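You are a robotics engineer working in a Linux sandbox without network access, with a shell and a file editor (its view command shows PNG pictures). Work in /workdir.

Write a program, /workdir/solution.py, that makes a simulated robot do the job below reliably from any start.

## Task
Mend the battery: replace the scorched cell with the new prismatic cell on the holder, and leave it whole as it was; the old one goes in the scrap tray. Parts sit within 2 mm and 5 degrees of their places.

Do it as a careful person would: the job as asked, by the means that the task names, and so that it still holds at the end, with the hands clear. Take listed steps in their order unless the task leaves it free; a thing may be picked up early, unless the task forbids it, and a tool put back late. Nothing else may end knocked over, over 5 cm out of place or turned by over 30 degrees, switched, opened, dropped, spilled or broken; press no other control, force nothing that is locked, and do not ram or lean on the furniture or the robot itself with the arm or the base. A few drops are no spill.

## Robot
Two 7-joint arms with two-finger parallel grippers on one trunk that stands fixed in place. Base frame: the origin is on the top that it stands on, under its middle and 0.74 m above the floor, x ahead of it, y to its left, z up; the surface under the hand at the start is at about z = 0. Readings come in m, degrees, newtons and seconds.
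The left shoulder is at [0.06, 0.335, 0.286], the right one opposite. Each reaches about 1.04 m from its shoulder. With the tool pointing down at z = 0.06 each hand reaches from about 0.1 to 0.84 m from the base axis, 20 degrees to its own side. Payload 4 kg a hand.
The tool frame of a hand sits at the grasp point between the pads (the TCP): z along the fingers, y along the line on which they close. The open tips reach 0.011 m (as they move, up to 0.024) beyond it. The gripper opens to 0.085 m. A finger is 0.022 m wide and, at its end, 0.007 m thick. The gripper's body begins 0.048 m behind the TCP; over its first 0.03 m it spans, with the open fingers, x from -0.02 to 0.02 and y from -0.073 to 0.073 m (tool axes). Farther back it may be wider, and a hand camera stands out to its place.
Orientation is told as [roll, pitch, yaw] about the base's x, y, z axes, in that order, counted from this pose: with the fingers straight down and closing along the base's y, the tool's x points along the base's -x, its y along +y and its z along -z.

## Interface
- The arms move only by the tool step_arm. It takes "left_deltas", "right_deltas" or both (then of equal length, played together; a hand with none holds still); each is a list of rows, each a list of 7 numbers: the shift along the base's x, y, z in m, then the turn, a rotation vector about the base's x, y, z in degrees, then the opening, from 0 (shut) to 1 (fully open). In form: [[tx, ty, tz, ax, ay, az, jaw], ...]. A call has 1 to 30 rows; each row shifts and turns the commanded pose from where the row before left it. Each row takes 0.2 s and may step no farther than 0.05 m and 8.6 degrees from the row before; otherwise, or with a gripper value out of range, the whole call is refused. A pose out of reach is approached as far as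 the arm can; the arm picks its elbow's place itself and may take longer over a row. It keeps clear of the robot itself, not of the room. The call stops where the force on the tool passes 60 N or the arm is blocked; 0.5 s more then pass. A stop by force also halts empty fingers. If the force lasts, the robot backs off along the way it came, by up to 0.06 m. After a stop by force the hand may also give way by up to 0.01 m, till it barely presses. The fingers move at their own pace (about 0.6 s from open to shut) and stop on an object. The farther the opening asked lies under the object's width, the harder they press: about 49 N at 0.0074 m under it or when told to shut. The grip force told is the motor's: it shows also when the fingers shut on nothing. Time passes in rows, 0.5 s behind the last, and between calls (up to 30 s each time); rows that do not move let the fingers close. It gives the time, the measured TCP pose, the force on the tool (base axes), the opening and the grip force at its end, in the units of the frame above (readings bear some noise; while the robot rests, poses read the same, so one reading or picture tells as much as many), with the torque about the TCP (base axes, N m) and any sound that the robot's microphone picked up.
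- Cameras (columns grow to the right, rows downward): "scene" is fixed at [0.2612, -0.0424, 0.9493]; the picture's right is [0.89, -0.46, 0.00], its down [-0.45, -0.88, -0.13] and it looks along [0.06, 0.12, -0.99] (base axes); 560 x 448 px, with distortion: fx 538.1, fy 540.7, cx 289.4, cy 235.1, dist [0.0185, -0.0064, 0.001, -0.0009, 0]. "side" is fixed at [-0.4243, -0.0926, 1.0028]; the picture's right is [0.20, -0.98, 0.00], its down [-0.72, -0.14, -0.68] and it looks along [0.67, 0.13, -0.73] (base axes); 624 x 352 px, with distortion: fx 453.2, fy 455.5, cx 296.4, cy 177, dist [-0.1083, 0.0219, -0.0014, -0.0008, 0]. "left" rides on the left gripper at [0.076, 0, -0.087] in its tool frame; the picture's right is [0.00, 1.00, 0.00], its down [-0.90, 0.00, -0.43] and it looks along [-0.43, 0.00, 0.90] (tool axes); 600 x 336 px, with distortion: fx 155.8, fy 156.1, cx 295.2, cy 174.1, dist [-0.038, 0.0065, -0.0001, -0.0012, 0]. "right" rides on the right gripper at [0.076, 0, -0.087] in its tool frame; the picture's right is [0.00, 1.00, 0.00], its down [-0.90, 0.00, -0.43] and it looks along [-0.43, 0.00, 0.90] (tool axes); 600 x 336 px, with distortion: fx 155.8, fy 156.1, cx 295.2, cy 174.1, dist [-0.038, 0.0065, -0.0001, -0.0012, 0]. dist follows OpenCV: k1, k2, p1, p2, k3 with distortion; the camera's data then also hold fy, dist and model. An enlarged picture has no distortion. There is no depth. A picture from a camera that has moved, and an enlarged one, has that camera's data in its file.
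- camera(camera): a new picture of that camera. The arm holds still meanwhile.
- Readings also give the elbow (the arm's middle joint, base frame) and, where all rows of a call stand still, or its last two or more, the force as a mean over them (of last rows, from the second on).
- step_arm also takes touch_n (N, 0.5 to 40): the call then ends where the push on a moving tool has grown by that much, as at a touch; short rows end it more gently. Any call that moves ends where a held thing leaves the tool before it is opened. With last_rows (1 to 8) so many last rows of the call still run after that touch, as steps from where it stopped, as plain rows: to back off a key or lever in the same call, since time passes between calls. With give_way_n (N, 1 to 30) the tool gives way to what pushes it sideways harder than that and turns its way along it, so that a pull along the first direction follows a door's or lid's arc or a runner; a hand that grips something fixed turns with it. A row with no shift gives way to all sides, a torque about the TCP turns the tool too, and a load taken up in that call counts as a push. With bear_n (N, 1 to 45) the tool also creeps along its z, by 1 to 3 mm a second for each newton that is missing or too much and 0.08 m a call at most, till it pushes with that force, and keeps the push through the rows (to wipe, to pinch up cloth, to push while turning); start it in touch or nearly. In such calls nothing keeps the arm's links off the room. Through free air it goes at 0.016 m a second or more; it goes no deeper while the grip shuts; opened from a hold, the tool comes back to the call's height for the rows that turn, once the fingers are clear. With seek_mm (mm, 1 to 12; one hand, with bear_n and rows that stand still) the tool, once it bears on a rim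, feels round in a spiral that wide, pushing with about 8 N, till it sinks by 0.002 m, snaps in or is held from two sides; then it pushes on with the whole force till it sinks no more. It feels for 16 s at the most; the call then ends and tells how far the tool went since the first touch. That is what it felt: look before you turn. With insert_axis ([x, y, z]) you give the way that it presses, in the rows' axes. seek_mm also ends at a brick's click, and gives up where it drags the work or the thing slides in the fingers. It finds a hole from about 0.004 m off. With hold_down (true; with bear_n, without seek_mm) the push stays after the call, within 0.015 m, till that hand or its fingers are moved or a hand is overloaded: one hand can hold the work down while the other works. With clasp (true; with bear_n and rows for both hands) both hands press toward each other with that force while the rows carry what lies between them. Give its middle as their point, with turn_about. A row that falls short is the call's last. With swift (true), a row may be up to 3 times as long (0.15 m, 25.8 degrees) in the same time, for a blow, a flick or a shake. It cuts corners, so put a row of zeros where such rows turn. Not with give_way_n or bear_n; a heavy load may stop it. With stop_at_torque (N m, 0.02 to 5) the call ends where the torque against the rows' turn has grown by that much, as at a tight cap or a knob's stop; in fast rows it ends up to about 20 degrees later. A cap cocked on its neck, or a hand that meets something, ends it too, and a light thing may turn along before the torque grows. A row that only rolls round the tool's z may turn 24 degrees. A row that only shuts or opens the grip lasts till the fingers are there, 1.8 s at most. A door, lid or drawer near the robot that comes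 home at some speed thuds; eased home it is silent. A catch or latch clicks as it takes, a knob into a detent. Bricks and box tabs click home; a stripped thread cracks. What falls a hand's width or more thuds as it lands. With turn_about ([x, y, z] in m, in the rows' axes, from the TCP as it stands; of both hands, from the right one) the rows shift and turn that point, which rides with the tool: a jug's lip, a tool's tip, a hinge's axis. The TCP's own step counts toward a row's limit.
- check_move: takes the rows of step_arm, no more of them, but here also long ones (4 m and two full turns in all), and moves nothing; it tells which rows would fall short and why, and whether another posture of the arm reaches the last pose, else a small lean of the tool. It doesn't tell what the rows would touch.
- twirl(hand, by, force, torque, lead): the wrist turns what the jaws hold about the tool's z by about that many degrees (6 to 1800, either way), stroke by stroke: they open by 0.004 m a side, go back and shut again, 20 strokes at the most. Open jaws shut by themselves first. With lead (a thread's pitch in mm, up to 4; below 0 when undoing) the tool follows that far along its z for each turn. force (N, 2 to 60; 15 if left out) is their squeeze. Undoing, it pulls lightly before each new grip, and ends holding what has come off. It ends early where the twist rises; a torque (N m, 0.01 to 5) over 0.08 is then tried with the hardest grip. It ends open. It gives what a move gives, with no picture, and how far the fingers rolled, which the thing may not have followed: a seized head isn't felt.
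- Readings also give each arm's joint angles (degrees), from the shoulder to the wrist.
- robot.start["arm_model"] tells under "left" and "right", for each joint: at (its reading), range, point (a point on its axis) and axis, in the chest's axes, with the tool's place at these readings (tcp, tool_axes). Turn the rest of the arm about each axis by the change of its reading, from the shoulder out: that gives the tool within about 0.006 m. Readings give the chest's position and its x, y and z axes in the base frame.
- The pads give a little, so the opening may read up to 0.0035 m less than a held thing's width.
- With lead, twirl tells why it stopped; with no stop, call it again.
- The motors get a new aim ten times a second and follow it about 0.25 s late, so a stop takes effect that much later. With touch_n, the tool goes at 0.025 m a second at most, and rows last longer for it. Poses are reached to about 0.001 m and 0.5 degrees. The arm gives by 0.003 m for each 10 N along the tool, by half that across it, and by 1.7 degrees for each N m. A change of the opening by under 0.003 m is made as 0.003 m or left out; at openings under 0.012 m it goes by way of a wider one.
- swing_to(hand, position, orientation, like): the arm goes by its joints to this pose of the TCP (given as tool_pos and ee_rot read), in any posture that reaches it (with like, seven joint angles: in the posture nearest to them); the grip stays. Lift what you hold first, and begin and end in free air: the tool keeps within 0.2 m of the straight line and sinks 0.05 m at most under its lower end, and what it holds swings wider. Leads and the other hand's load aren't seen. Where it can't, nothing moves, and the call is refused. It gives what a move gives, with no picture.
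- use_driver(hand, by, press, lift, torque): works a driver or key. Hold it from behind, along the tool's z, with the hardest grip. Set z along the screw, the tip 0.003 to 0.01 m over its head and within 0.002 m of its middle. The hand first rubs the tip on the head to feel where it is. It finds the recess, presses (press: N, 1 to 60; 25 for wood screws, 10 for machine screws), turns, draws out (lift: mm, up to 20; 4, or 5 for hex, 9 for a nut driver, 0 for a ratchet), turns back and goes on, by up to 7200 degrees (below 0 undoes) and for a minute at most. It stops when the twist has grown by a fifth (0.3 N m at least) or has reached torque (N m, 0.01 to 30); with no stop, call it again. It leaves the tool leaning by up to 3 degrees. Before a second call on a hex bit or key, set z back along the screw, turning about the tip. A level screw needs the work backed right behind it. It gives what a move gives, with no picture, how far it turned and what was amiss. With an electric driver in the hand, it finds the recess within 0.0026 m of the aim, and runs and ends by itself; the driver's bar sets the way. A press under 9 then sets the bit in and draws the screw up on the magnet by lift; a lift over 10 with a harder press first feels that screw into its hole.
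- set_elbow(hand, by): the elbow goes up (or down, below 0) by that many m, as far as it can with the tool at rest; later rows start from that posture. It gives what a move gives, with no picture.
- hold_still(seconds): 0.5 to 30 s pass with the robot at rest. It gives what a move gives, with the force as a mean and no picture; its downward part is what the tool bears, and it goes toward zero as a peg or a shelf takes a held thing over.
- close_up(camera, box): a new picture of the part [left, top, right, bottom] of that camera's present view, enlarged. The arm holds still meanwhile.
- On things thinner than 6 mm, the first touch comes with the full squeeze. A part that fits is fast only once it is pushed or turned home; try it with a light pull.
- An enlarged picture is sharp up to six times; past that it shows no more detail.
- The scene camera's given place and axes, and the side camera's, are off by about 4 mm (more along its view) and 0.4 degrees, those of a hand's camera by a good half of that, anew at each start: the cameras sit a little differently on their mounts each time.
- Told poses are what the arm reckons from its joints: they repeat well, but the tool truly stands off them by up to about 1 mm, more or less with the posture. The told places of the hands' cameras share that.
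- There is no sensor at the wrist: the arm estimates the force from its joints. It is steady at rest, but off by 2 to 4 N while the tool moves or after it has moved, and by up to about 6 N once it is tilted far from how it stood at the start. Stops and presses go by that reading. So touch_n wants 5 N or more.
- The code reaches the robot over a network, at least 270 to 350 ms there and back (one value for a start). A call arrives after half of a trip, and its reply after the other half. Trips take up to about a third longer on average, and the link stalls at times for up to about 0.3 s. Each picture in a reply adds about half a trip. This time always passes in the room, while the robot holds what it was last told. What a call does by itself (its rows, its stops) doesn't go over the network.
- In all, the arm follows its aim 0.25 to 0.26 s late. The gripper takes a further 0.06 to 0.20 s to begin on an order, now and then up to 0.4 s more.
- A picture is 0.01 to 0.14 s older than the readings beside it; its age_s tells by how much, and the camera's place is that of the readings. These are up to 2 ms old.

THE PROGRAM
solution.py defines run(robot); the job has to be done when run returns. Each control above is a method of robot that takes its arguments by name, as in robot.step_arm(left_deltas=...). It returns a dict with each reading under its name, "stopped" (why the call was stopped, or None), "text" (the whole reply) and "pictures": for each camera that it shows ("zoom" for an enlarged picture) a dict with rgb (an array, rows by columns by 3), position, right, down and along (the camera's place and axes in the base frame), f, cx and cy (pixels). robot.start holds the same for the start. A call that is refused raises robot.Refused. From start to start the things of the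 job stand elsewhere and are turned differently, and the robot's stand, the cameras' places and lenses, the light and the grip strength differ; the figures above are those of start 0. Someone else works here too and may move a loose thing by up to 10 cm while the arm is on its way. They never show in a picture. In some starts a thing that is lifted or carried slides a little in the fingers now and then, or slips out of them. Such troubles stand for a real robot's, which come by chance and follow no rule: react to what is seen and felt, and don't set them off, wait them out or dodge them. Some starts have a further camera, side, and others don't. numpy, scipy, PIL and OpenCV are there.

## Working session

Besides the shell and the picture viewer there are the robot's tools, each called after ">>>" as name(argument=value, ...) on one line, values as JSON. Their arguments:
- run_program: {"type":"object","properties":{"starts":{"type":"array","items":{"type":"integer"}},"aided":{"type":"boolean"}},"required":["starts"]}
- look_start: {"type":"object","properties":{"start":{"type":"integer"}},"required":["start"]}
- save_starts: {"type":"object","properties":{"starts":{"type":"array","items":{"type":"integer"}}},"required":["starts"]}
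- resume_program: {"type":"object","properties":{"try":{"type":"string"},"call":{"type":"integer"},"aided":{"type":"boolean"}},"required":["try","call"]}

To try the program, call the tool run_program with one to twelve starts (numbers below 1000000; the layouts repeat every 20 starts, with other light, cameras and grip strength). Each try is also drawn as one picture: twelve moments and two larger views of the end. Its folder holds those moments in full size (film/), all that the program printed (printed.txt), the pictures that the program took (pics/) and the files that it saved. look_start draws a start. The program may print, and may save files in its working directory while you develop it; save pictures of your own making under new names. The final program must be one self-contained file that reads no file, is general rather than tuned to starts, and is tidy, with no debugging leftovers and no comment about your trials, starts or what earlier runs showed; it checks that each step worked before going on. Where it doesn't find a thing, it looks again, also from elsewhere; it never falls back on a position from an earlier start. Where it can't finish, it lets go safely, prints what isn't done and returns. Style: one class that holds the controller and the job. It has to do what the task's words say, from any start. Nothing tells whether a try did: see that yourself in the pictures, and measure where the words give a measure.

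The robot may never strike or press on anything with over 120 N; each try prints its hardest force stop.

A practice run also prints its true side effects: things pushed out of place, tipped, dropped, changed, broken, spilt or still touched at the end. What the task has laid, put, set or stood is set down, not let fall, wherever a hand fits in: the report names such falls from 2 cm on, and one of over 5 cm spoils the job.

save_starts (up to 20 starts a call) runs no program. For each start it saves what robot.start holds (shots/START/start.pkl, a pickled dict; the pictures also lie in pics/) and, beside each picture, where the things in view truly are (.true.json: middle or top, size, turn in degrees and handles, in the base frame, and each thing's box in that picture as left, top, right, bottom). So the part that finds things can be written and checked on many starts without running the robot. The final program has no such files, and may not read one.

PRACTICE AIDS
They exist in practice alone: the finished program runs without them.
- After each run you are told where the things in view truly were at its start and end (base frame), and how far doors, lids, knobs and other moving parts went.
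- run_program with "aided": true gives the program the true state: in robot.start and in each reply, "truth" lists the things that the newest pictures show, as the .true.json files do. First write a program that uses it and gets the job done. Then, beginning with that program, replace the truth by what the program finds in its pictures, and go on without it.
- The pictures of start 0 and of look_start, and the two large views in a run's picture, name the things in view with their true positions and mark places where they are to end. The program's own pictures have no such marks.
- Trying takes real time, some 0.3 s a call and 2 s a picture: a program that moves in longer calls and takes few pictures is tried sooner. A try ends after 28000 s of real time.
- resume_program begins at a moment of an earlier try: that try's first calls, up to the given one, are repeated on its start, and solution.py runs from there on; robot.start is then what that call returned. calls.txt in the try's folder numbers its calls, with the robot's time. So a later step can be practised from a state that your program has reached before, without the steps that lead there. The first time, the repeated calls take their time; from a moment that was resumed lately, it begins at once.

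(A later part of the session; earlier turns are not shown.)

```bash
cd /workdir && cat src/c_work.py
```

```text
    # ---- choosing grips and places
    def grips(self, name):
        """The grips that suit a part as it lies now, the plainest first."""
        grips = list(top_grips(name, name in self.fitted)) if tilt_of(self.where(name)) < 20 else []
        if name not in self.fitted:
            grips += [*side_grips(name, self.things[name]), *scooping_grips(name, self.things[name])]
        return sorted(grips, key=lambda grip: grip.cost)

    def pick_way(self, hand, name, grip, other_arm=NO_BALLS):
        target = self.where(name) @ grip.tool
        lifted = raised(target, LIFTS[name])
        near = ("battery",) if name in self.fitted else (name, *self.neighbours(name, 0.01))
        approaches = [backed(target, 0.1)] + [raised(target, 0.1)] * int(tilt_of(target @ DOWN) > 10)
        return cheapest(self.plan(hand, [entry, target, lifted], grip.opening, near, other_arm=other_arm)
                        for entry in approaches)

    def fit_ways(self, hand, name, held, opening):
        """Ways to look at the battery from beside it with a part in the hand and then to put it on."""
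        battery = self.things["battery"]
        target = battery @ self.seats[name] @ inverse(held)
        hover = raised(target, LIFTS[name] - 0.005)
        eye = carry(hover, [self.eyes[hand][0]])[0]
        lengthwise = 0.7 * battery[:3, 0] * np.dot(battery[:3, 3] - eye, battery[:3, 0])
        for side in (0.095, -0.095):
            poses = [shifted(hover, lengthwise + side * battery[:3, 1]), hover, target, backed(target, 0.07)]
            yield self.plan(hand, poses, opening, ("battery",), (name, held))

    def set_way(self, hand, name, held, opening, places, near, suits=None):
        """The best of the first few ways to set a held part down at one of some poses that suits."""
        def way_to(place):
            target = place @ inverse(held)
            lack = (0.005 if "tray" in near else 0.001) - fingertips(target, opening)[:, 2].min()
            if lack > 0.012 * tips_back(place) or target[2, 2] > -0.3:
                return None
            target = raised(target, max(lack, 0))
            way = self.plan(hand, [raised(target, 0.07), target, backed(target, 0.08)], opening, near, (name, held))
            return way if way and (not suits or suits(place)) else None

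        return cheapest(itertools.islice(filter(None, map(way_to, places)), 2))

    def tray_way(self, hand, held, opening):
        tray = self.things["tray"]
        places = (tray @ pose((x, 0, 0.004), yaw) @ rest for rest in rests("old cell")[:3]
                  for x in (0, 0.025, -0.025) for yaw in range(0, 360, 45))
        return self.set_way(hand, "old cell", held, opening, places, ("tray",))

    def parking_way(self, hand, name, held, opening, origin, stances, suits=None):
        """A way to stand a part, now at an origin, on a bare spot that is easy to get at and in nobody's way."""
        size = np.linalg.norm(MODELS[name]["bounds"][1, :2])
        places = MAP_PLACES[self.elbow_room > size + 0.03]
        points = np.c_[places, np.full(len(places), 0.01)]
        costs = np.linalg.norm(places - BENCH_MIDDLE, axis=1) + 0.3 * np.linalg.norm(places - origin[:2, 3], axis=1)
        costs += 0.3 * (np.linalg.norm(places - self.last_seen.get(name, origin)[:2, 3], axis=1) < 0.08)
        costs += 2 * np.maximum(0.12 - self.elbow_room[self.elbow_room > size + 0.03], 0)
        for arm in self.arms.values():
            span = np.linalg.norm(places - arm["points"][0, :2], axis=1)
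            costs += 3 * np.maximum(0.29 - span, 0) + np.maximum(span - 0.6, 0)
        for other, where in self.things.items():
            if other != name:
                gaps = box_distance(self.model(other)["bounds"], carry(inverse(where), points)) - size
                wanted = {"holder": 0.03, "tray": 0.04}.get(other, 0.085)
                costs += np.where(gaps < 0.02, np.inf, 4 * np.maximum(wanted - gaps, 0))
        ends = box_distance(HOLD_ROOM, carry(inverse(self.things["battery"]), points)) - size
        costs += 6 * np.maximum(0.01 - ends, 0) + 0.1 * self.setbacks * self.chance.random(len(costs))
        spots = []
        while len(spots) < 20 and costs.min() < np.inf:
            spots.append(places[costs.argmin()])
            costs[np.linalg.norm(places - spots[-1], axis=1) < 0.06] = np.inf
        heading = yaw_of(origin @ inverse(held) @ DOWN)
        for rest in stances:
            yaw = heading - yaw_of(rest @ inverse(held) @ DOWN)
            poses = (pose((*spot, 0), yaw + turn) @ rest for spot in spots for turn in (0, 60, -60, 120, -120, 180))
            if way := self.set_way(hand, name, held, opening, poses, ("bench",), suits):
                return way
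        return None

    def hold_ways(self, hand):
        """Ways for a hand to take the case by one of its ends, under the lid."""
        for end, (lean, flip) in itertools.product((pose(), FLIP), HOLD_LEANS):
            target = self.things["battery"] @ end @ pose((0.0575, 0, 0.027), pitch=lean) @ pose(yaw=flip) @ DOWN
            above = raised(backed(target, 0.025), 0.06)
            for poses in ([backed(target, 0.08), target], [above, backed(target, 0.025), target]):
                ways = list(itertools.islice(self.ways(hand, poses, FULL_OPENING, ("battery",)), 3))
                yield from ways
                if ways:
                    break

    def pull_plan(self, name, hands, other_arm=NO_BALLS):
        """The best way for one of some hands to pull a part off the battery, and its grip."""
        for _, grips in itertools.groupby(self.grips(name), key=lambda grip: grip.cost):
            plans = [(way._replace(cost=way.cost + grip.cost), grip) for grip in grips for hand in hands
                     if (way := self.pick_way(hand, name, grip, other_arm))]
            if plans:
                return min(plans, key=lambda plan: plan[0].cost)
        return None

    def hold_plan(self, name):
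        """The best way to hold the case that lets the other hand pull a part: (cost, hold, way, grip)."""
        best = (np.inf, None, None, None)
        for hold in sorted((way for hand in HANDS for way in self.hold_ways(hand)), key=lambda way: way.cost)[:12]:
            if hold.cost < best[0] - 10:
                arm = self.balls(hold.hand, hold.postures[[0, -1]], FULL_OPENING).reshape(-1, 4)
                plan = self.pull_plan(name, [OTHER[hold.hand]], arm)
                if plan and hold.cost + plan[0].cost < best[0]:
                    best = (hold.cost + plan[0].cost, hold, *plan)
        return best

    def nudge_plan(self, hand, name):
        """A small shift and turn of the battery, counted from where it first stood, that gives room for a hold."""
        now, tool, best = self.things.pop("battery"), self.tool(hand), (np.inf, None, None)
        for nudge in grid((0, -0.024, 0.024), (0, -0.024, 0.024), (0, -22, 22)):
            x, y, yaw = nudge - self.nudge
            moved = shifted(now @ pose(yaw=yaw), (x, y, 0))
            path = line_through([tool, moved @ inverse(now) @ tool], 0.006, 4)
            if self.plan(hand, [path[len(path) // 2], path[-1]], self.opening(hand), ("bench",),
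                         ("battery", inverse(tool) @ now)):
                self.things["battery"] = moved
                cost = self.hold_plan(name)[0] + 600 * np.hypot(*nudge[:2]) + 0.5 * abs(nudge[2])
                del self.things["battery"]
                best = min(best, (cost, nudge, moved), key=lambda plan: plan[0])
        self.things["battery"] = now
        return best[1:]

    # ---- handling
    def carrier(self, name):
        return next((hand for hand in HANDS if self.load[hand] and self.load[hand][0] == name), None)

    def reach_in(self, hand, target):
        """Go the last stretch to a grip, feeling for anything in the way."""
        start = self.tool(hand)
        if self.move(hand, [target], 0.005, touch_n=10):
            self.move(hand, [start], 0.01)
            raise Setback(f"the {hand} hand met something on its way in")
        self.settle_at(hand, target)

    def close_on(self, hand, name, width):
        opening = self.opening(hand)
        self.set_jaw(hand, 0)
        if abs(self.opening(hand) - width) > 0.004:
            self.set_jaw(hand, opening)
            self.move(hand, [backed(self.tool(hand), 0.05)], 0.01)
            raise Setback(f"the {hand} hand did not get hold of the {name}")

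    def take_hold(self, hold, planned):
        """Close the waiting hand on the end of the case, which was at a planned pose, and bear down on it."""
        poses = [self.things["battery"] @ inverse(planned) @ each for each in hold.poses]
        poses = [raised(each, -self.things["battery"][2, 3]) for each in poses]
        self.move(hold.hand, [*poses[:-1], backed(poses[-1], 0.025)][1:], 0.015)
        self.reach_in(hold.hand, poses[-1])
        self.close_on(hold.hand, "case", 0.06)
        self.hold_exit = poses[-2::-1]
        self.rows(hold.hand, [(0, 0, -0.0015, 0, 0, 0)] * 2)

    def let_go_of_case(self):
        hand, self.holder = self.holder, None
        if hand and self.hold_exit:
            poses, self.hold_exit = self.hold_exit, None
            self.rows(hand, [(0, 0, 0.0015, 0, 0, 0)] * 2)
            self.set_jaw(hand, FULL_OPENING)
            self.move(hand, poses, 0.012)

    def check_unmoved(self, name, planned):
        distance, angle = min((apart(self.things[name] @ turn, planned) for turn in (pose(), FLIP)), key=lambda gap: gap[1])
        if distance > 0.012 or angle > 12:
            raise Setback(f"the {name} has been moved")

    def grasp(self, name, way, grip, hold=None):
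        """Look at a part from just above it and close the fingers on it; a hold on the case is taken first."""
        hand, seen = way.hand, "battery" if name in self.fitted else name
        planned = self.things[seen]
        self.set_jaw(hand, grip.opening)
        self.begin(way)
        if hold:
            self.look(hand, seen)
            self.check_unmoved(seen, planned)
            self.take_hold(hold, planned @ FLIP if apart(self.things[seen], planned)[1] > 90 else planned)
        self.move(hand, [line_through(way.poses[:2], 0.021)[3]], 0.02)
        self.look(hand, seen)
        self.check_unmoved(seen, planned)
        twins = [(self.where(name) @ turn @ grip.tool, grip.held @ turn) for turn in (pose(), FLIP)]
        target, centred = min(twins, key=lambda twin: apart(twin[0], way.poses[1])[1])
        self.move(hand, [shifted(target, 0.3 * (way.poses[0] - way.poses[1])[:3, 3])], 0.01)
        self.reach_in(hand, target)
        self.close_on(hand, name, grip.width)
        held = inverse(self.tool(hand)) @ target @ centred
        held[1, 3] = centred[1, 3]
        self.load[hand] = name, held
        if name not in self.fitted:
            if not self.look_at_load(hand) or apart(held, self.load[hand][1])[0] > 0.008:
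                self.release(hand, grip.opening, way.poses[0])
                raise Setback(f"the {hand} hand has a poor grip on the {name}")
            del self.things[name]

    def pull(self, name):
        """Draw a part straight up out of its seat while the other hand holds the case down."""
        self.empty_hands()
        _, hold, way, grip = self.hold_plan(name)
        if not hold and self.clear_round_battery():
            _, hold, way, grip = self.hold_plan(name)
        if not hold:
            return self.pull_alone(name)
        self.set_jaw(hold.hand, FULL_OPENING)
        self.begin(hold)
        self.holder = hold.hand
        self.grasp(name, way, grip, hold)
        hand, start = way.hand, self.tool(way.hand)
        if not self.comes_off(hand, (0.012, 0.008, 0.008, 0.004)):
            self.release(hand, grip.opening, backed(start, 0.06))
            raise Setback(f"the {name} does not come off")
        self.lift_off(hand, name, start)
        return self.let_go_of_case()

    def clear_round_battery(self):
        """Move the loose parts that crowd the battery or its ends; tells whether there were any."""
        moved = False
        for name in [name for name in WORK_GRIPS if name in self.things]:
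            inside = carry(inverse(self.things["battery"]), [self.middle(name)])
            crowds = "battery" in self.neighbours(name, 0.05) or box_distance(HOLD_ROOM, inside)[0] < 0
            parking = self.parking(self.things[name], name, rests(name)[:1])
            if crowds and "tray" not in self.neighbours(name, 0) and self.best_grip(name, parking):
                self.set_down(self.fetch(name, parking))
                moved = True
        return moved

    def pull_alone(self, name):
        """With no room for a hold, lift a part a little: either it comes off or the battery can be nudged by it."""
        plan = self.pull_plan(name, HANDS)
        if not plan:
            raise Setback(f"no hand can get at the {name}")
        self.grasp(name, *plan)
        hand, start = plan[0].hand, self.tool(plan[0].hand)
        if self.comes_off(hand, (0.01,)):
            return self.lift_off(hand, name, start)
        nudge, moved = self.nudge_plan(hand, name)
        if moved is not None:
            target = moved @ inverse(self.things["battery"]) @ self.tool(hand)
            self.rows(hand, [(0, 0, 0.002, 0, 0, 0)] * 4)
            self.move(hand, line_through([self.tool(hand), raised(target, (self.tool(hand) - target)[2, 3])], 0.004, 3))
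            self.rows(hand, [(0, 0, -0.002, 0, 0, 0)] * 4)
            self.things["battery"], self.nudge = moved, nudge
        self.release(hand, plan[1].opening, backed(self.tool(hand), 0.07))
        self.look(hand, "battery")
        raise Setback("there was no room to hold the case")

    def comes_off(self, hand, rises):
        """Pull upward in stages till the load is light; if it stays heavy, ease off again."""
        resting, risen = self.upward_force(hand), 0
        self.sounds = []
        for rise in rises:
            stopped = self.rows(hand, [(0, 0, 0.002, 0, 0, 0)] * round(rise / 0.002) + [np.zeros(6)])
            risen = 0.004 if stopped else risen + rise
            if stopped:
                break
            if resting - self.upward_force(hand) < 8:
                return True
        self.rows(hand, [(0, 0, -risen / 6, 0, 0, 0)] * 6)
        return False

    def lift_off(self, hand, name, start):
        self.fitted.discard(name)
        self.cell_is_tight |= "cell" in name and self.heard("pop")
        self.move(hand, [raised(start, LIFTS[name])], 0.01)

    def release(self, hand, opening, way_out):
        self.load[hand] = None
        self.set_jaw(hand, opening)
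        self.move(hand, [way_out], 0.015)

    def release_opening(self, hand):
        return min(self.opening(hand) + 0.022, FULL_OPENING)

    def aim(self, hand, place, planned):
        """The tool pose that brings the load, as it now lies in the fingers, to a place."""
        target = place @ inverse(self.load[hand][1])
        if apart(target, planned)[1] > 12 or apart(target, planned)[0] > 0.03:
            raise Setback(f"the {self.load[hand][0]} has shifted in the fingers")
        return target

    def lower(self, hand, target, force):
        """Lower the load till it touches; gives how far the tool then is over the target."""
        touched = self.move(hand, [raised(target, 0.012)], 0.005, touch_n=force + 2)
        if not (touched or self.move(hand, [raised(target, -0.008)], 0.003, touch_n=force)):
            return -np.inf
        return (self.tool(hand) - target)[2, 3]

    def set_down(self, way):
        """Stand the load where a way leads, let go and see where it stands."""
        hand, (name, planned) = way.hand, self.load[way.hand]
        self.begin(way)
        if "tray" in way.near and not self.setbacks:
            before = self.things["tray"]
            self.look(hand, "tray")
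            self.check_unmoved("tray", before)
        leeway = 0.006 if self.look_at_load(hand) else 0.035
        place = way.poses[1] @ planned
        target = self.aim(hand, place, way.poses[1])
        self.settle_at(hand, raised(target, 0.06))
        height = self.lower(hand, target, 7)
        if tips_back(place) and height < 0:
            self.move(hand, [target])
        elif not -0.007 < height < leeway:
            self.move(hand, [way.poses[0]], 0.015)
            raise Setback(f"the {name} did not come to rest where it should")
        self.things[name] = settled(name, place)
        self.fallen.discard(name)
        self.release(hand, self.release_opening(hand), backed(self.tool(hand), 0.07))
        self.look(hand, name)

    def parking(self, origin, name, stances):
        return lambda hand, held, opening: self.parking_way(hand, name, held, opening, origin, stances)

    def park(self, hand, onward=None):
        """Set the load down on the bench, if possible where a plain grip can take it onward."""
        def suits(place):
            self.things[name] = place
            plan = self.best_grip(name, onward, 1)
            del self.things[name]
            return bool(plan)

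        name, held = self.load[hand]
        load = hand, name, held, self.release_opening(hand), self.tool(hand) @ held
        upright, tipping, others = ways_up(name)
        way = (onward and self.parking_way(*load, upright, suits)) or self.parking_way(*load, upright + tipping + others)
        if not way:
            raise Setback(f"no place to put the {name} down")
        self.set_down(way)

    def empty_hands(self):
        for hand in HANDS:
            if self.load[hand]:
                self.park(hand)

    def fetch(self, name, onward):
        """Get a loose part into a hand that can bring it where it is to go, by way of a better place if need be.

        onward(hand, held, opening) gives the way on from the grip, if there is one.
        """
        for _ in range(5):
            if hand := self.carrier(name):
                if way := onward(hand, self.load[hand][1], self.release_opening(hand)):
                    return way
                self.park(hand, onward)
            self.empty_hands()
            way, grip = self.best_grip(name, onward) or self.relay_grip(name)
            self.grasp(name, way, grip)
            self.move(way.hand, [raised(self.tool(way.hand), LIFTS[name])], 0.015)
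        raise Setback(f"cannot bring the {name} to its place")

    def best_grip(self, name, onward, dearest=np.inf):
        """The best way to a loose part and grip on it from which there is a way onward."""
        best, least = None, np.inf
        for grip, hand in itertools.product(self.grips(name), HANDS):
            if grip.cost < min(least - 40, dearest) and (way := self.pick_way(hand, name, grip)):
                lying, state = self.things.pop(name), self.state
                self.state = {**state, hand + "_joint angles": way.postures[-1]}
                further = onward(hand, grip.held, min(grip.width + 0.022, FULL_OPENING))
                self.things[name], self.state = lying, state
                if further and grip.cost + way.cost + further.cost < least:
                    best, least = (way, grip), grip.cost + way.cost + further.cost
        return best

    def relay_grip(self, name):
        """A grip by which a part can be stood upright at a better place, or at least be turned toward that."""
        origin = self.things[name]
        upright, tipping, others = ways_up(name)
        for stances in (upright, tipping, [rest for rest in others if rest[2, 2] > origin[2, 2] + 0.5], others):
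            if stances and (plan := self.best_grip(name, self.parking(origin, name, stances))):
                return plan
        self.push_clear(name)
        raise Setback(f"no hand could get at the {name} where it lay")

    def room_round(self, name, where):
        """How far a loose part at a pose would be from all else."""
        cells = (carry(where, box_corners(MODELS[name]["bounds"]))[:, :2] - MAP_ORIGIN[:2]) / MAP_PITCH
        return min(*self.gaps_round(name, where).values(), *ndimage.map_coordinates(self.elbow_room, cells.T, order=1))

    def push_ways(self, name):
        """Ways for shut fingers to push a part along the bench to where there is more room, the roomiest first."""
        where, body, pushes = self.things[name], MODELS[name]["boxes"][0], []
        corners, room = carry(where, box_corners(body)), self.room_round(name, where)
        floor = corners[:, 2].min() * (corners[:, 2].min() > 0.012)
        for yaw, length in itertools.product(range(0, 360, 15), (0.05, 0.09, 0.13)):
            rooms = [self.room_round(name, shifted(where, pose(yaw=yaw)[:3, 0] * run)) for run in np.arange(length, 0, -0.02)]
            if min(rooms) > min(room, 0.01) - 0.004 and rooms[0] > room + 0.01:
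                pushes.append((min(rooms[0], 0.06) - 0.1 * length + 0.005 * self.setbacks * self.chance.random(), yaw, length))
        for (_, yaw, length), aside in itertools.product(ranked(pushes), (0, 0.012, -0.012)):
            line = pose((*corners.mean(0)[:2], floor), yaw) @ pose((0, aside, 0))
            trail = grid(np.arange(-0.09, 0, 0.002), [0], [0.004, 0.015, 0.03, 0.045])
            behind = trail[box_distance(body, carry(inverse(where) @ line, trail)) < 0.022, 0].min(initial=0)
            for turn, lean, hand in itertools.product((90, -90, 0, 180), (0, 25, -25), HANDS):
                start = line @ pose((behind, 0, 0), turn, lean) @ DOWN
                start = backed(start, (floor + 0.003 - fingertips(start, 0)[:, 2].min()) / -start[2, 2])
                end = shifted(start, (length + 0.012) * line[:3, 0])
                if self.plan(hand, [raised(start, 0.1), start], 0, (name, *self.neighbours(name, 0.03))):
                    near, lying = ("bench", *self.neighbours(name, 0.03)), self.things.pop(name)
                    way = self.plan(hand, [raised(start, 0.1), start, end, raised(end, 0.1)], 0, near)
                    self.things[name] = lying
                    if way:
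                        yield way

    def push_clear(self, name):
        """Push a part that can't be gripped out into the open; it then has to be found again."""
        way = next(self.push_ways(name), None)
        if not way:
            return
        above, start, end, _ = way.poses
        self.set_jaw(way.hand, 0)
        self.begin(way._replace(poses=[above, start], postures=way.postures[:6], near=tuple(self.things)))
        self.reach_in(way.hand, start)
        self.last_seen[name] = shifted(self.things.pop(name), (end - start)[:3, 3])
        self.move(way.hand, [end], 0.005, touch_n=10)
        self.move(way.hand, [shifted(self.tool(way.hand), 0.1 * (start - end)[:3, 3] + (0, 0, 0.1))], 0.015)

    def fit(self, name):
        """Put a part on the battery, lined up by sight, and press it home."""
        def onward(hand, held, opening):
            if tilt_of(inverse(held) @ DOWN) > (13 if "cell" in name else 36) or abs(held[1, 1]) < 0.9:
                return None
            return cheapest(self.fit_ways(hand, name, held, opening))

        if name in self.fitted:
            self.pull(name)
        elif self.setbacks > 1 and not self.carrier(name):
            self.clear_round_battery()
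        way = self.fetch(name, onward)
        hand, planned = way.hand, self.things["battery"]
        self.begin(way)
        self.look(hand, "battery")
        self.check_unmoved("battery", planned)
        for height in (LIFTS[name] - 0.005, LIFTS[name] - 0.018):
            if not self.look_at_load(hand):
                self.park(hand)
                raise Setback(f"cannot see how the {name} lies in the hand")
            target = self.aim(hand, self.things["battery"] @ self.seats[name], way.poses[2])
            self.move(hand, [raised(self.tool(hand), max(target[2, 3] + height - self.tool(hand)[2, 3], 0))])
            self.settle_at(hand, raised(target, height))
        self.sounds = []
        if not (-0.007 < self.lower(hand, target, 8) < 0.005 and self.press(hand, name)):
            self.move(hand, [raised(target, LIFTS[name])], 0.01)
            raise Setback(f"the {name} does not go home")
        self.fitted.add(name)
        self.release(hand, self.release_opening(hand), backed(self.tool(hand), 0.07))
        self.sight(hand, "battery")

    def press(self, hand, name):
        """Push on in small steps till the part snaps home, and ease off again; tells whether it is home."""
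        slides_in = "cell" in name and not self.cell_is_tight
        resting, pushed, stopped = self.upward_force(hand), 0, None
        while not (self.heard("snap") or stopped or pushed > 0.04):
            if self.upward_force(hand) - resting > (15 if slides_in else 49):
                break
            stopped = self.rows(hand, [(0, 0, -0.001, 0, 0, 0)] * 2)
            pushed += 0.002
        if not stopped:
            self.rows(hand, [(0, 0, pushed / 5, 0, 0, 0)] * 4)
        return self.heard("snap") or "cell" in name or not self.comes_off(hand, (0.01,))

    # ---- the job
    def take_off(self, name):
        if name in self.fitted:
            self.pull(name)
        if not self.carrier(name) and "battery" in self.neighbours(name, 0.03):
            self.fetch(name, self.parking(self.things[name], name, rests(name)))
        self.empty_hands()

    def find_scorched_cell(self):
        """Tell the scorched cell by its burnt vent, and which way round it sits by its red pole."""
        view = self.look(self.look_at_battery(), "battery")
        battery, patch = self.things["battery"], grid([-0.002, 0, 0.002], [-0.002, 0, 0.002], [0.081])
        vents = [np.mean(labels_at(view, carry(battery @ seat, patch)) == DARK) for seat in POCKETS]
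        if sorted(vents)[-1] < 0.7 or sorted(vents)[-2] > 0.3:
            raise Setback("cannot tell which cell is scorched")
        pocket, pole = int(np.argmax(vents)), grid([-0.007, 0.007], [-0.02, -0.015, -0.01], [0.081])
        seat = max((POCKETS[pocket], POCKETS[pocket] @ FLIP),
                   key=lambda each: np.mean(labels_at(view, carry(battery @ each, pole)) == RED))
        self.pocket, self.seats["old cell"], self.seats["new cell"] = pocket, seat, seat
        self.fitted.add("old cell")

    def scrap_old_cell(self):
        if "old cell" in self.fitted:
            self.pull("old cell")
        if not self.is_in_tray() or ("old cell" in self.fallen and self.best_grip("old cell", self.tray_way)):
            if self.setbacks and (hand := self.stand_over("tray", self.things["tray"])):
                self.look(hand, "tray")
            way = self.fetch("old cell", self.tray_way)
            self.set_down(way)
            self.look(way.hand, "tray")
        if not self.is_in_tray():
            raise Setback("the old cell is not in the tray")

    def is_in_tray(self):
        if "old cell" not in self.things:
            return False
        inside = inverse(self.things["tray"]) @ self.things["old cell"]
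        corners = carry(inside, box_corners(MODELS["old cell"]["boxes"][0]))
        return bool(np.all(np.abs(corners[:, :2]) < (0.077, 0.062)) and corners[:, 2].min() < 0.012)

    def clear_hands(self):
        """Let go of what is still held, as safely as can be, and lift the hands away from the work."""
        self.let_go_of_case()
        for hand, side in SIDES.items():
            if self.load[hand] and self.setbacks < 3:
                self.park(hand)
            elif self.load[hand]:
                self.lower(hand, raised(self.tool(hand), 0.03 - self.tool(hand)[2, 3]), 7)
                self.release(hand, self.release_opening(hand), backed(self.tool(hand), 0.07))
            if self.tool(hand)[2, 3] < 0.25:
                self.visit([hand], [pose((0.36, side * 0.3, SURVEY_HEIGHT), yaw) @ DOWN for yaw in range(0, 360, 90)])

    def recover(self):
        """Get back to a known state: the case let go, and all that has got away found again."""
        self.let_go_of_case()
        for name in ("battery", "tray", *WORK_GRIPS):
            if name in self.last_seen and name not in {*self.things, *self.fitted} and not self.carrier(name):
                self.find_again(name)

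    def attempt(self, step, *arguments):
        """Try a step till it works, recovering from setbacks; tells whether it did."""
        for self.setbacks in range(ATTEMPTS):
            try:
                if step != self.clear_hands:
                    self.recover()
                step(*arguments)
                return True
            except Setback as setback:
                print("Setback:", setback)
        return False

    def mend(self):
        steps = [("find the parts", self.survey), ("take off the lid", self.take_off, "lid"),
                 ("take off the bridge", self.take_off, "bridge"), ("find the scorched cell", self.find_scorched_cell),
                 ("put the scorched cell in the tray", self.scrap_old_cell), ("put in the new cell", self.fit, "new cell"),
                 ("put the bridge back", self.fit, "bridge"), ("put the lid back", self.fit, "lid")]
        while steps and self.attempt(*steps[0][1:]):
            steps.pop(0)
        self.attempt(self.clear_hands)
        print("Not done: " + "; ".join(step[0] for step in steps) if steps else "The battery is mended.")


def run(robot):
    BatteryMender(robot).mend()
```

```bash
cd /workdir && cat src/b_core.py
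```

```text
# ------------------------------------------------------------------------- controller and job
class Setback(Exception):
    """A step did not go as it should."""


Way = collections.namedtuple("Way", "cost hand poses postures opening near")
Grip = collections.namedtuple("Grip", "tool held width opening cost")


def top_grips(name, fitted):
    """Grips on the handle or the upper end of an upright part; their tool poses are in the part's frame."""
    height, width, opening = WORK_GRIPS[name]
    leans = (0, 15, -15, 30, -30) + (45, -45, 60, -60) * (not fitted)
    for lean, flip in itertools.product((0, 12, -12) if fitted and "cell" in name else leans, (pose(), FLIP)):
        tool = flip @ pose((0, 0, height), pitch=lean) @ DOWN
        if "cell" not in name:
            tool = raised(tool, MODELS[name]["boxes"][0, 1, 2] + 0.002 - fingertips(tool, width)[:, 2].min())
        yield Grip(tool, inverse(tool), width, opening, 1.2 * abs(lean))


def side_grips(name, where):
    """Grips across the body of a part, however it lies: at its middle or near an end, deep or by the fingertips."""
    body = MODELS[name]["boxes"][0]
    sizes, corners = body[1] - body[0], carry(where, box_corners(MODELS[name]["bounds"]))
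    for axis, side in itertools.product(np.flatnonzero((sizes > 0.01) & (sizes < 0.07)), (1, -1)):
        across, width = side * where[:3, axis], sizes[axis]
        if abs(across[2]) > 0.7:
            continue
        ahead = np.cross(across, (0, 0, 1)) / np.linalg.norm(across[:2])
        ends = np.diag(sizes / 2 - 0.014)[(sizes > 0.04) & (np.arange(3) != axis)]
        for offset, lean in itertools.product((np.zeros(3), *ends, *-ends), (0, 20, -20, 35, -35, 50, -50, 62, -62)):
            frame = pose(carry(where, body + offset).mean(0))
            frame[:3, :3] = np.c_[ahead, across, np.cross(ahead, across)]
            deep = frame @ pose(pitch=lean) @ DOWN
            deep = backed(deep, max(-carry(inverse(deep), corners)[:, 2].min() - 0.028, 0))
            deep = raised(deep, max(0.003 - fingertips(deep, width)[:, 2].min(), 0))
            depths = np.arange(0.004, 0.05, 0.002)
            depths = depths[box_distance(body, carry(inverse(where) @ deep, grid([0], [0], tip_reach(width) - depths))) < 0]
            for back in [0] * len(depths[:1]) + [depth - 0.015 for depth in depths[-1:] if depth > 0.021]:
                tool, cost = inverse(where) @ backed(deep, back), 80 + abs(lean) + 800 * (np.linalg.norm(offset) + back)
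                yield Grip(tool, inverse(tool), width, min(width + 0.016, FULL_OPENING), cost)


def scooping_grips(name, where):
    """Grips on a bridge that lies aslant on its back: the closing fingers stand it up on its lower long edge."""
    if name != "bridge" or where[2, 2] > 0 or abs(where[2, 1]) < 0.45:
        return
    middle = carry(where, BRIDGE["boxes"][0]).mean(0)
    floor = max(carry(where, box_corners(BRIDGE["boxes"][0]))[:, 2].min(), 0) * (middle[2] > 0.022)
    frame = pose((*middle[:2], floor), yaw_of(where))
    on_edge = frame @ stood(name, [(0, np.copysign(90, where[2, 1]))])[0]
    for lean, flip in itertools.product((0, 15, -15), (pose(), FLIP)):
        tool = frame @ flip @ pose(pitch=lean) @ DOWN
        tool = backed(tool, (floor + 0.0015 - fingertips(tool, 0.043)[:, 2].min()) / -tool[2, 2])
        yield Grip(inverse(where) @ tool, inverse(tool) @ on_edge, 0.02, 0.064, 80 + 2 * abs(lean))


def cheapest(ways):
    return min((way for way in ways if way), key=lambda way: way.cost, default=None)


class BatteryMender:
    def __init__(self, robot):
        self.robot = robot
        self.state = dict(robot.start)
        self.lenses = robot.start["pictures"]
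        self.arms = {hand: arm_model(robot.start, hand) for hand in HANDS}
        self.waypoints = {hand: self.make_waypoints(self.arms[hand]) for hand in HANDS}
        self.eyes = {hand: (np.array(HAND_EYE), self.lens_axes(self.lenses[hand]) @ self.tool(hand)[:3, :3])
                     for hand in HANDS}
        self.jaw = dict.fromkeys(HANDS, 1.0)
        self.load = dict.fromkeys(HANDS)
        self.holder = None
        self.hold_exit = None
        self.setbacks = 0
        self.chance = np.random.default_rng(0)
        self.sounds = []
        self.nudge = np.zeros(3)
        self.last_seen = {}
        self.fallen = set()
        self.cell_is_tight = False
        self.things = {}
        self.fitted = {"lid", "bridge"}
        self.pocket = None
        self.models = {}
        self.seats = {"lid": LID_SEAT, "bridge": BRIDGE_SEAT}
        self.room = None
        self.bench = None
        self.elbow_room = None

    # ---- readings
    def tool(self, hand):
        return pose(self.state[hand + "_tool_pos"], *self.state[hand + "_ee_rot"][::-1]) @ DOWN

    def joints(self, hand):
        return np.array([self.state[hand + "_joint angles"]], float)

    def opening(self, hand):
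        return self.state[hand + "_opening"]

    def upward_force(self, hand):
        return self.state[hand + "_force"][2]

    def heard(self, sound):
        return any(sound in line for line in self.sounds)

    def call(self, control, **arguments):
        try:
            self.state.update(getattr(self.robot, control)(**arguments))
        except self.robot.Refused as refusal:
            raise Setback(f"{control} was refused: {refusal}") from refusal
        self.sounds += [line for line in self.state["text"].splitlines() if line.startswith("heard")]
        return self.state["stopped"]

    # ---- what is in the way
    def model(self, name):
        """The model of a part, or of the battery with what is now fitted to it."""
        if name != "battery":
            return MODELS[name]
        key = (self.pocket, *sorted(self.fitted))
        if key not in self.models:
            cells = [(MODELS["new cell"], seat) for index, seat in enumerate(POCKETS)
                     if index != self.pocket and "lid" not in self.fitted]
            parts = [(MODELS[part], self.seats[part]) for part in self.fitted
                     if part == "lid" or "lid" not in self.fitted]
            self.models[key] = joined(WHITE, CASE, *cells, *parts)
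        return self.models[key]

    def tool_balls(self, opening, load):
        """The balls on a load, if any, and on a hand, in the tool frame."""
        if not load:
            return hand_balls(opening)
        extra = load_balls(self.model(load[0]))
        return np.vstack([np.c_[carry(load[1], extra[:, :3]), extra[:, 3]], hand_balls(opening)])

    def balls(self, hand, joints=None, opening=None, load=None):
        """The balls on an arm; left out, its posture, opening and load are the present ones."""
        if opening is None:
            opening, load = self.opening(hand), self.load[hand]
        return arm_balls(self.arms[hand], self.joints(hand) if joints is None else joints, self.tool_balls(opening, load))

    def gaps_to_things(self, centres, radii, near, on_robot):
        """For balls, of which the last so many are on the robot and the rest on a load, the gaps to all but the arms.

        What is named in near may be all but touched by the robot, and met by the load.
        """
        leeway = np.where(np.arange(centres.shape[1])[::-1] < on_robot, 0.004, 1.0)
        gaps = np.minimum(centres[..., 2] + leeway * bool(near), self.room_distance(centres))
        for box in MAST_BOXES:
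            gaps = np.minimum(gaps, box_distance(box, centres) - 0.004)
        for name, where in self.things.items():
            local, model = carry(inverse(where), centres), self.model(name)
            distances = box_distance(model["bounds"], local)
            close = distances < radii + 0.03
            solids = model.get("solids", model["boxes"])
            distances[close] = np.min([box_distance(box, local[close]) for box in solids], axis=0)
            gaps = np.minimum(gaps, distances + leeway * (name in near))
        return gaps - radii

    def clearance(self, hand, balls, other_arm, near=()):
        """For each posture and ball of an arm its gap to the room, the things and the robot."""
        gaps = self.gaps_to_things(balls[..., :3], balls[..., 3], near, HAND_BALL_COUNT + LINK_BALL_COUNT)
        gaps = np.minimum(gaps, ball_gaps(balls, np.vstack([MAST_BALLS, self.arms[OTHER[hand]]["foot"], other_arm])) - 0.004)
        wrist = slice(2 - LINK_BALL_COUNT)
        gaps[:, wrist] = np.minimum(gaps[:, wrist], ball_gaps(balls[:, wrist], self.arms[hand]["foot"]) - 0.004)
        return gaps

    def room_distance(self, points):
        if self.room is None:
            return np.maximum(points[..., 2] - SURVEY_FLOOR, 0.22 - points[..., 0])
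        cells = np.moveaxis((points - MAP_ORIGIN) / MAP_PITCH, -1, 0)
        return ndimage.map_coordinates(self.room, cells, order=1, mode="nearest")

    def is_clear(self, hand, joints):
        """Whether a run of postures keeps well clear, or at least as clear as its ends are."""
        gaps = self.clearance(hand, self.balls(hand, joints), self.balls(OTHER[hand])[0]).min(1)
        steps = np.arange(len(gaps))
        wanted = np.minimum(TRAVEL_GAP, np.minimum(gaps[0] + 0.0005 * steps, gaps[-1] + 0.0005 * steps[::-1]))
        return np.all(gaps > wanted - 0.002)

    # ---- planning
    @staticmethod
    def make_waypoints(arm):
        joints = some_postures(arm, 700, 55)
        tools = forward(arm, joints)[0]
        level = np.array([pose(tool[:3, 3], yaw_of(tool @ DOWN)) @ DOWN for tool in tools])
        joints, usable = solve(arm, joints, level, 8)
        return joints[usable & (tools[:, 2, 3] > 0.22) & (tools[:, 2, 3] < 0.52)]

    def ways(self, hand, poses, opening, near=(), load=None, other_arm=NO_BALLS):
        """The ways in which an arm can lead its tool through some poses, the likely best first."""
        arm, path = self.arms[hand], line_through(poses)
        spans = np.linalg.norm(carry(path, [(0, 0, -0.31)])[:, 0] - arm["points"][1], axis=1)
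        if spans.min() < 0.24 or spans.max() > 0.73:
            return
        balls = self.tool_balls(opening, load)
        if self.gaps_to_things(carry(path, balls[:, :3]), balls[:, 3], near, HAND_BALL_COUNT).min() < WORK_GAP:
            return
        seeds = some_postures(arm, 600, 100)
        misses = np.linalg.norm((forward(arm, seeds)[0] - poses[0])[:, :3, [0, 3]] * (0.15, 1), axis=(1, 2))
        joints, usable = solve(arm, np.vstack([self.joints(hand), seeds[np.argsort(misses)[:40]]]), poses[0], 14)
        if not usable.any():
            return
        postures, usable = follow(arm, joints[usable], path)
        postures = postures[usable]
        slack = np.minimum(postures - arm["range"][:, 0], arm["range"][:, 1] - postures).min((1, 2))
        elbows = forward(arm, postures[:, 0])[1][:, 3, 2]
        costs = (0.15 * np.linalg.norm((postures[:, 0] - self.joints(hand)) * JOINT_WEIGHTS, axis=1)
                 + 2 * np.maximum(20 - slack, 0) + 100 * np.maximum(0.6 - elbows, 0))
        tried, whim = [], 20 * min(self.setbacks, 3) * self.chance.random()
        for index in np.argsort(costs):
            if any(np.abs(postures[index, 0] - other).max() < 12 for other in tried):
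                continue
            tried.append(postures[index, 0])
            gaps = self.clearance(hand, self.balls(hand, postures[index], opening, load), other_arm, near)
            if gaps[:, :-LINK_BALL_COUNT].min() < WORK_GAP:
                return
            if gaps.min() > WORK_GAP:
                cost = costs[index] + whim + 3000 * max(0.012 - gaps.min(), 0)
                yield Way(cost, hand, poses, postures[index], opening, near)

    def plan(self, *arguments, **options):
        """The best of the first few ways through some poses, if there is any."""
        return cheapest(itertools.islice(self.ways(*arguments, **options), 3))

    def route(self, hand, goal):
        """Postures by which an arm gets to a goal on straight lines in joint space, if there are any."""
        ends, arm = np.vstack([self.joints(hand), goal]), self.arms[hand]
        nearby = self.chance.normal(ends[:, None], 8 / JOINT_WEIGHTS, (2, 50, 7)).reshape(-1, 7)
        nearby = nearby[np.all((nearby > arm["range"][:, 0] + 5) & (nearby < arm["range"][:, 1] - 5), axis=1)]
        waypoints = np.vstack([self.waypoints[hand], nearby[(nearby[:, 3] > 22) & (np.abs(nearby[:, 5]) > 12)]])
        free = self.clearance(hand, self.balls(hand, waypoints), self.balls(OTHER[hand])[0]).min(1) > TRAVEL_GAP
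        nodes = np.vstack([ends, waypoints[free]])
        lengths = cdist(nodes * JOINT_WEIGHTS, nodes * JOINT_WEIGHTS)
        costs, checked = lengths + 0.002 * lengths ** 2 + 25, set()
        for _ in range(900):
            before = dijkstra(costs, indices=1, return_predecessors=True)[1]
            if before[0] < 0:
                break
            chain = [0]
            while chain[-1] != 1:
                chain.append(before[chain[-1]])
            for leg in set(zip(chain, chain[1:])) - checked:
                if not self.is_clear(hand, beads(*nodes[list(leg)], int(lengths[leg] / 2) + 2)):
                    costs[leg] = costs[leg[::-1]] = 0
                    break
                checked.add(leg)
            else:
                return nodes[chain]
        return None

    # ---- moving
    def rows(self, hand, rows, **options):
        """Send rows of shifts and turns; tells why they were stopped, if they were."""
        rows = [[*map(float, row), self.jaw[hand]] for row in rows]
        for first in range(0, len(rows), 30):
            stopped = self.call("step_arm", **{hand + "_deltas": rows[first:first + 30]}, **options)
            self.check_load(hand)
            if stopped:
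                return stopped
        return None

    def move(self, hand, poses, stride=0.03, **options):
        """Lead the tool in straight lines through some poses."""
        path = line_through([self.tool(hand), *poses], stride, 7.0)
        steps = [[*(b[:3, 3] - a[:3, 3]), *turn_between(a, b)] for a, b in zip(path, path[1:])]
        stopped = self.rows(hand, steps + [np.zeros(6)] * ("touch_n" not in options), **options)
        if stopped and "touch_n" not in options:
            raise Setback(f"the {hand} arm was stopped: {stopped}")
        if not stopped and apart(self.tool(hand), poses[-1])[0] > 0.02:
            raise Setback(f"the {hand} arm fell short")
        return stopped

    def settle_at(self, hand, target):
        """Move to a pose and take out what is left of the error."""
        for _ in range(3):
            self.move(hand, [target], 0.02)
            distance, angle = apart(self.tool(hand), target)
            if distance < 0.0004 and angle < 0.3:
                return

    def set_jaw(self, hand, opening):
        self.jaw[hand] = min(opening / FULL_OPENING, 1.0)
        self.call("step_arm", **{hand + "_deltas": [[0, 0, 0, 0, 0, 0, self.jaw[hand]]] * 2})

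    def swing(self, hand, nodes):
        """Go by the joints, in hops short enough to stay on the checked route."""
        for first, second in zip(nodes, nodes[1:]):
            hops = beads(first, second, int(np.abs((second - first) * JOINT_WEIGHTS).max() / 30) + 2)[1:]
            for joints, tool in zip(hops, forward(self.arms[hand], hops)[0]):
                angles = Rotation.from_matrix((tool @ DOWN)[:3, :3]).as_euler("xyz", degrees=True)
                stopped = self.call("swing_to", hand=hand, position=tool[:3, 3].tolist(),
                                    orientation=angles.tolist(), like=joints.tolist())
                self.check_load(hand)
                if stopped:
                    raise Setback(f"the {hand} arm was stopped: {stopped}")

    def make_way(self, hand, balls, gap=0.05):
        """Take an arm away from where the other one is going to be; tells whether it could."""
        balls, waypoints = balls.reshape(-1, 4), self.waypoints[hand]
        if hand == self.holder or ball_gaps(self.balls(hand), balls).min() > gap:
            return True
        own, tools = self.balls(hand, waypoints), forward(self.arms[hand], waypoints)[0]
        free = self.clearance(hand, own, self.balls(OTHER[hand])[0]).min(1) > TRAVEL_GAP
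        room = ball_gaps(own[:, ::3], balls[::3]).min(1)
        costs = np.linalg.norm((waypoints - self.joints(hand)) * JOINT_WEIGHTS, axis=1) - 1500 * np.minimum(room, 0.2)
        costs += 2000 * (np.maximum(0.1 - tools[:, 0, 3], 0) + np.maximum(0.1 - SIDES[hand] * tools[:, 1, 3], 0))
        best = np.where(free, costs, np.inf).argmin()
        return self.travel(hand, tools[best], waypoints[best], lambda joints: np.abs(joints - waypoints[best]).max() < 25)

    def travel(self, hand, target, posture, will_do):
        """Bring the tool to a target, straight if that ends in a posture that will do; tells whether it could."""
        now = self.tool(hand)
        for height in (max(now[2, 3], target[2, 3]), 0.22, 0.3, 0.38):
            corners = [raised(end, max(height - end[2, 3], 0)) for end in (now, target)] + [target]
            postures, usable = follow(self.arms[hand], self.joints(hand), line_through([now, *corners]))
            if usable[0] and will_do(postures[0, -1]) and self.is_clear(hand, postures[0]):
                self.move(hand, corners)
                if will_do(self.joints(hand)[0]):
                    return True
                break
        nodes = self.route(hand, posture)
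        if nodes is not None:
            self.swing(hand, nodes)
            self.move(hand, [target])
        return nodes is not None

    def begin(self, way):
        """Bring the tool to the first pose of a way, in a posture that gets through the rest of it."""
        hand, path = way.hand, line_through(way.poses)
        passage = self.balls(hand, np.vstack([way.postures[::2], beads(self.joints(hand)[0], way.postures[0], 6)]))
        if not self.make_way(OTHER[hand], passage):
            self.make_way(hand, self.balls(OTHER[hand]), np.inf)
            self.make_way(OTHER[hand], passage)

        def will_do(joints):
            run, usable = follow(self.arms[hand], joints[None], path)
            balls = self.balls(hand, run[0], way.opening, self.load[hand])
            gaps = self.clearance(hand, balls, self.balls(OTHER[hand])[0], way.near)
            return usable[0] and gaps.min() > WORK_GAP - 0.001

        if not self.travel(hand, way.poses[0], way.postures[0], will_do):
            self.make_way(OTHER[hand], passage, np.inf)
            if not self.travel(hand, way.poses[0], way.postures[0], will_do):
                raise Setback(f"the {hand} arm finds no free way")

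    def check_load(self, hand):
        if self.load[hand] and "left the tool" in (self.state["stopped"] or ""):
            self.set_jaw(hand, 0)
        if self.load[hand] and self.opening(hand) < 0.004:
            (name, held), self.load[hand] = self.load[hand], None
            self.last_seen[name] = self.tool(hand) @ held
            self.fallen.add(name)
            raise Setback(f"the {name} slipped out of the {hand} hand")

    # ---- seeing
    @staticmethod
    def lens_axes(picture):
        return np.array([picture["right"], picture["down"], picture["along"]], float)

    def view(self, camera, picture, show_load=False):
        """A picture with its camera's data, its colours and the depth at which the robot covers it."""
        eye, axes = np.array(picture["position"], float), self.lens_axes(picture)
        if camera in HANDS:
            tool = self.tool(camera)
            eye, axes = carry(tool, [self.eyes[camera][0]])[0], self.eyes[camera][1] @ tool[:3, :3].T
        smooth = cv2.GaussianBlur(picture["rgb"].astype(np.float32), (0, 0), 0.7)
        view = {"eye": eye, "axes": axes, "focal": np.array([picture["f"], picture.get("fy", picture["f"])]),
                "centre": np.array([picture["cx"], picture["cy"]]), "dist": picture.get("dist", np.zeros(5)),
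                "smooth": smooth, "labels": colour_labels(smooth), "cover": np.full(smooth.shape[:2], 9, np.float32)}
        balls = [MAST_BALLS] + [self.arms[hand]["foot"] for hand in HANDS]
        balls = np.vstack(balls + [self.balls(hand, opening=self.opening(hand))[0] for hand in HANDS])
        pixels, depths = project(view, balls[:, :3])
        for index in np.argsort(-depths):
            if depths[index] > balls[index, 3] + 0.015 and np.abs(pixels[index]).max() < 3000:
                size = view["focal"][0] * balls[index, 3] / depths[index]
                cv2.circle(view["cover"], np.rint(pixels[index]).astype(int).tolist(), int(size), depths[index], -1)
        for hand in HANDS:
            if self.load[hand] and not show_load:
                name, where = self.load[hand][0], self.tool(hand) @ self.load[hand][1]
                for box in MODELS[name]["boxes"]:
                    corners = carry(where, box_corners(box + [[-0.003], [0.003]]))
                    if project(view, corners)[1].min() > 0.01:
                        cv2.fillConvexPoly(view["cover"], outline_in(view, corners), project(view, corners)[1].min())
        return view

    def picture(self, camera):
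        self.call("camera", camera=camera)
        return self.view(camera, self.state["pictures"][camera])

    def close_up(self, hand, points, show_load=False):
        """An enlarged view of some points from a hand's camera."""
        lens, (eye, axes) = self.lenses[hand], self.eyes[hand]
        wide = {"eye": eye, "axes": axes, "focal": lens["f"], "centre": (lens["cx"], lens["cy"]), "dist": np.zeros(5)}
        pixels = project(wide, carry(inverse(self.tool(hand)), points))[0]
        size = np.array(lens["rgb"].shape[1::-1])
        low, high = np.clip(pixels.min(0), 0, size), np.clip(pixels.max(0), 0, size)
        half = size * min(max(*(high - low) / size, 0.2), 1) / 2
        middle = np.clip((low + high) / 2, half, size - half)
        self.call("close_up", camera=hand, box=np.r_[middle - half, middle + half].astype(int).tolist())
        return self.view(hand, self.state["pictures"]["zoom"], show_load)

    def calibrate(self, hand):
        """Find where a hand's camera truly sits, from its own fingers."""
        views, openings = [], []
        for opening in (0.5 * FULL_OPENING, FULL_OPENING):
            self.set_jaw(hand, opening)
            pads = grid([0.011], [-opening / 2 - 0.02, opening / 2 + 0.02], [-0.025, 0.04])
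            view = self.close_up(hand, carry(self.tool(hand), pads))
            views.append(dict(view, eye=self.eyes[hand][0], axes=self.eyes[hand][1]))
            openings.append(self.opening(hand))
        self.eyes[hand] = self.eyes[hand][0] + eye_error(views, openings), self.eyes[hand][1]
```

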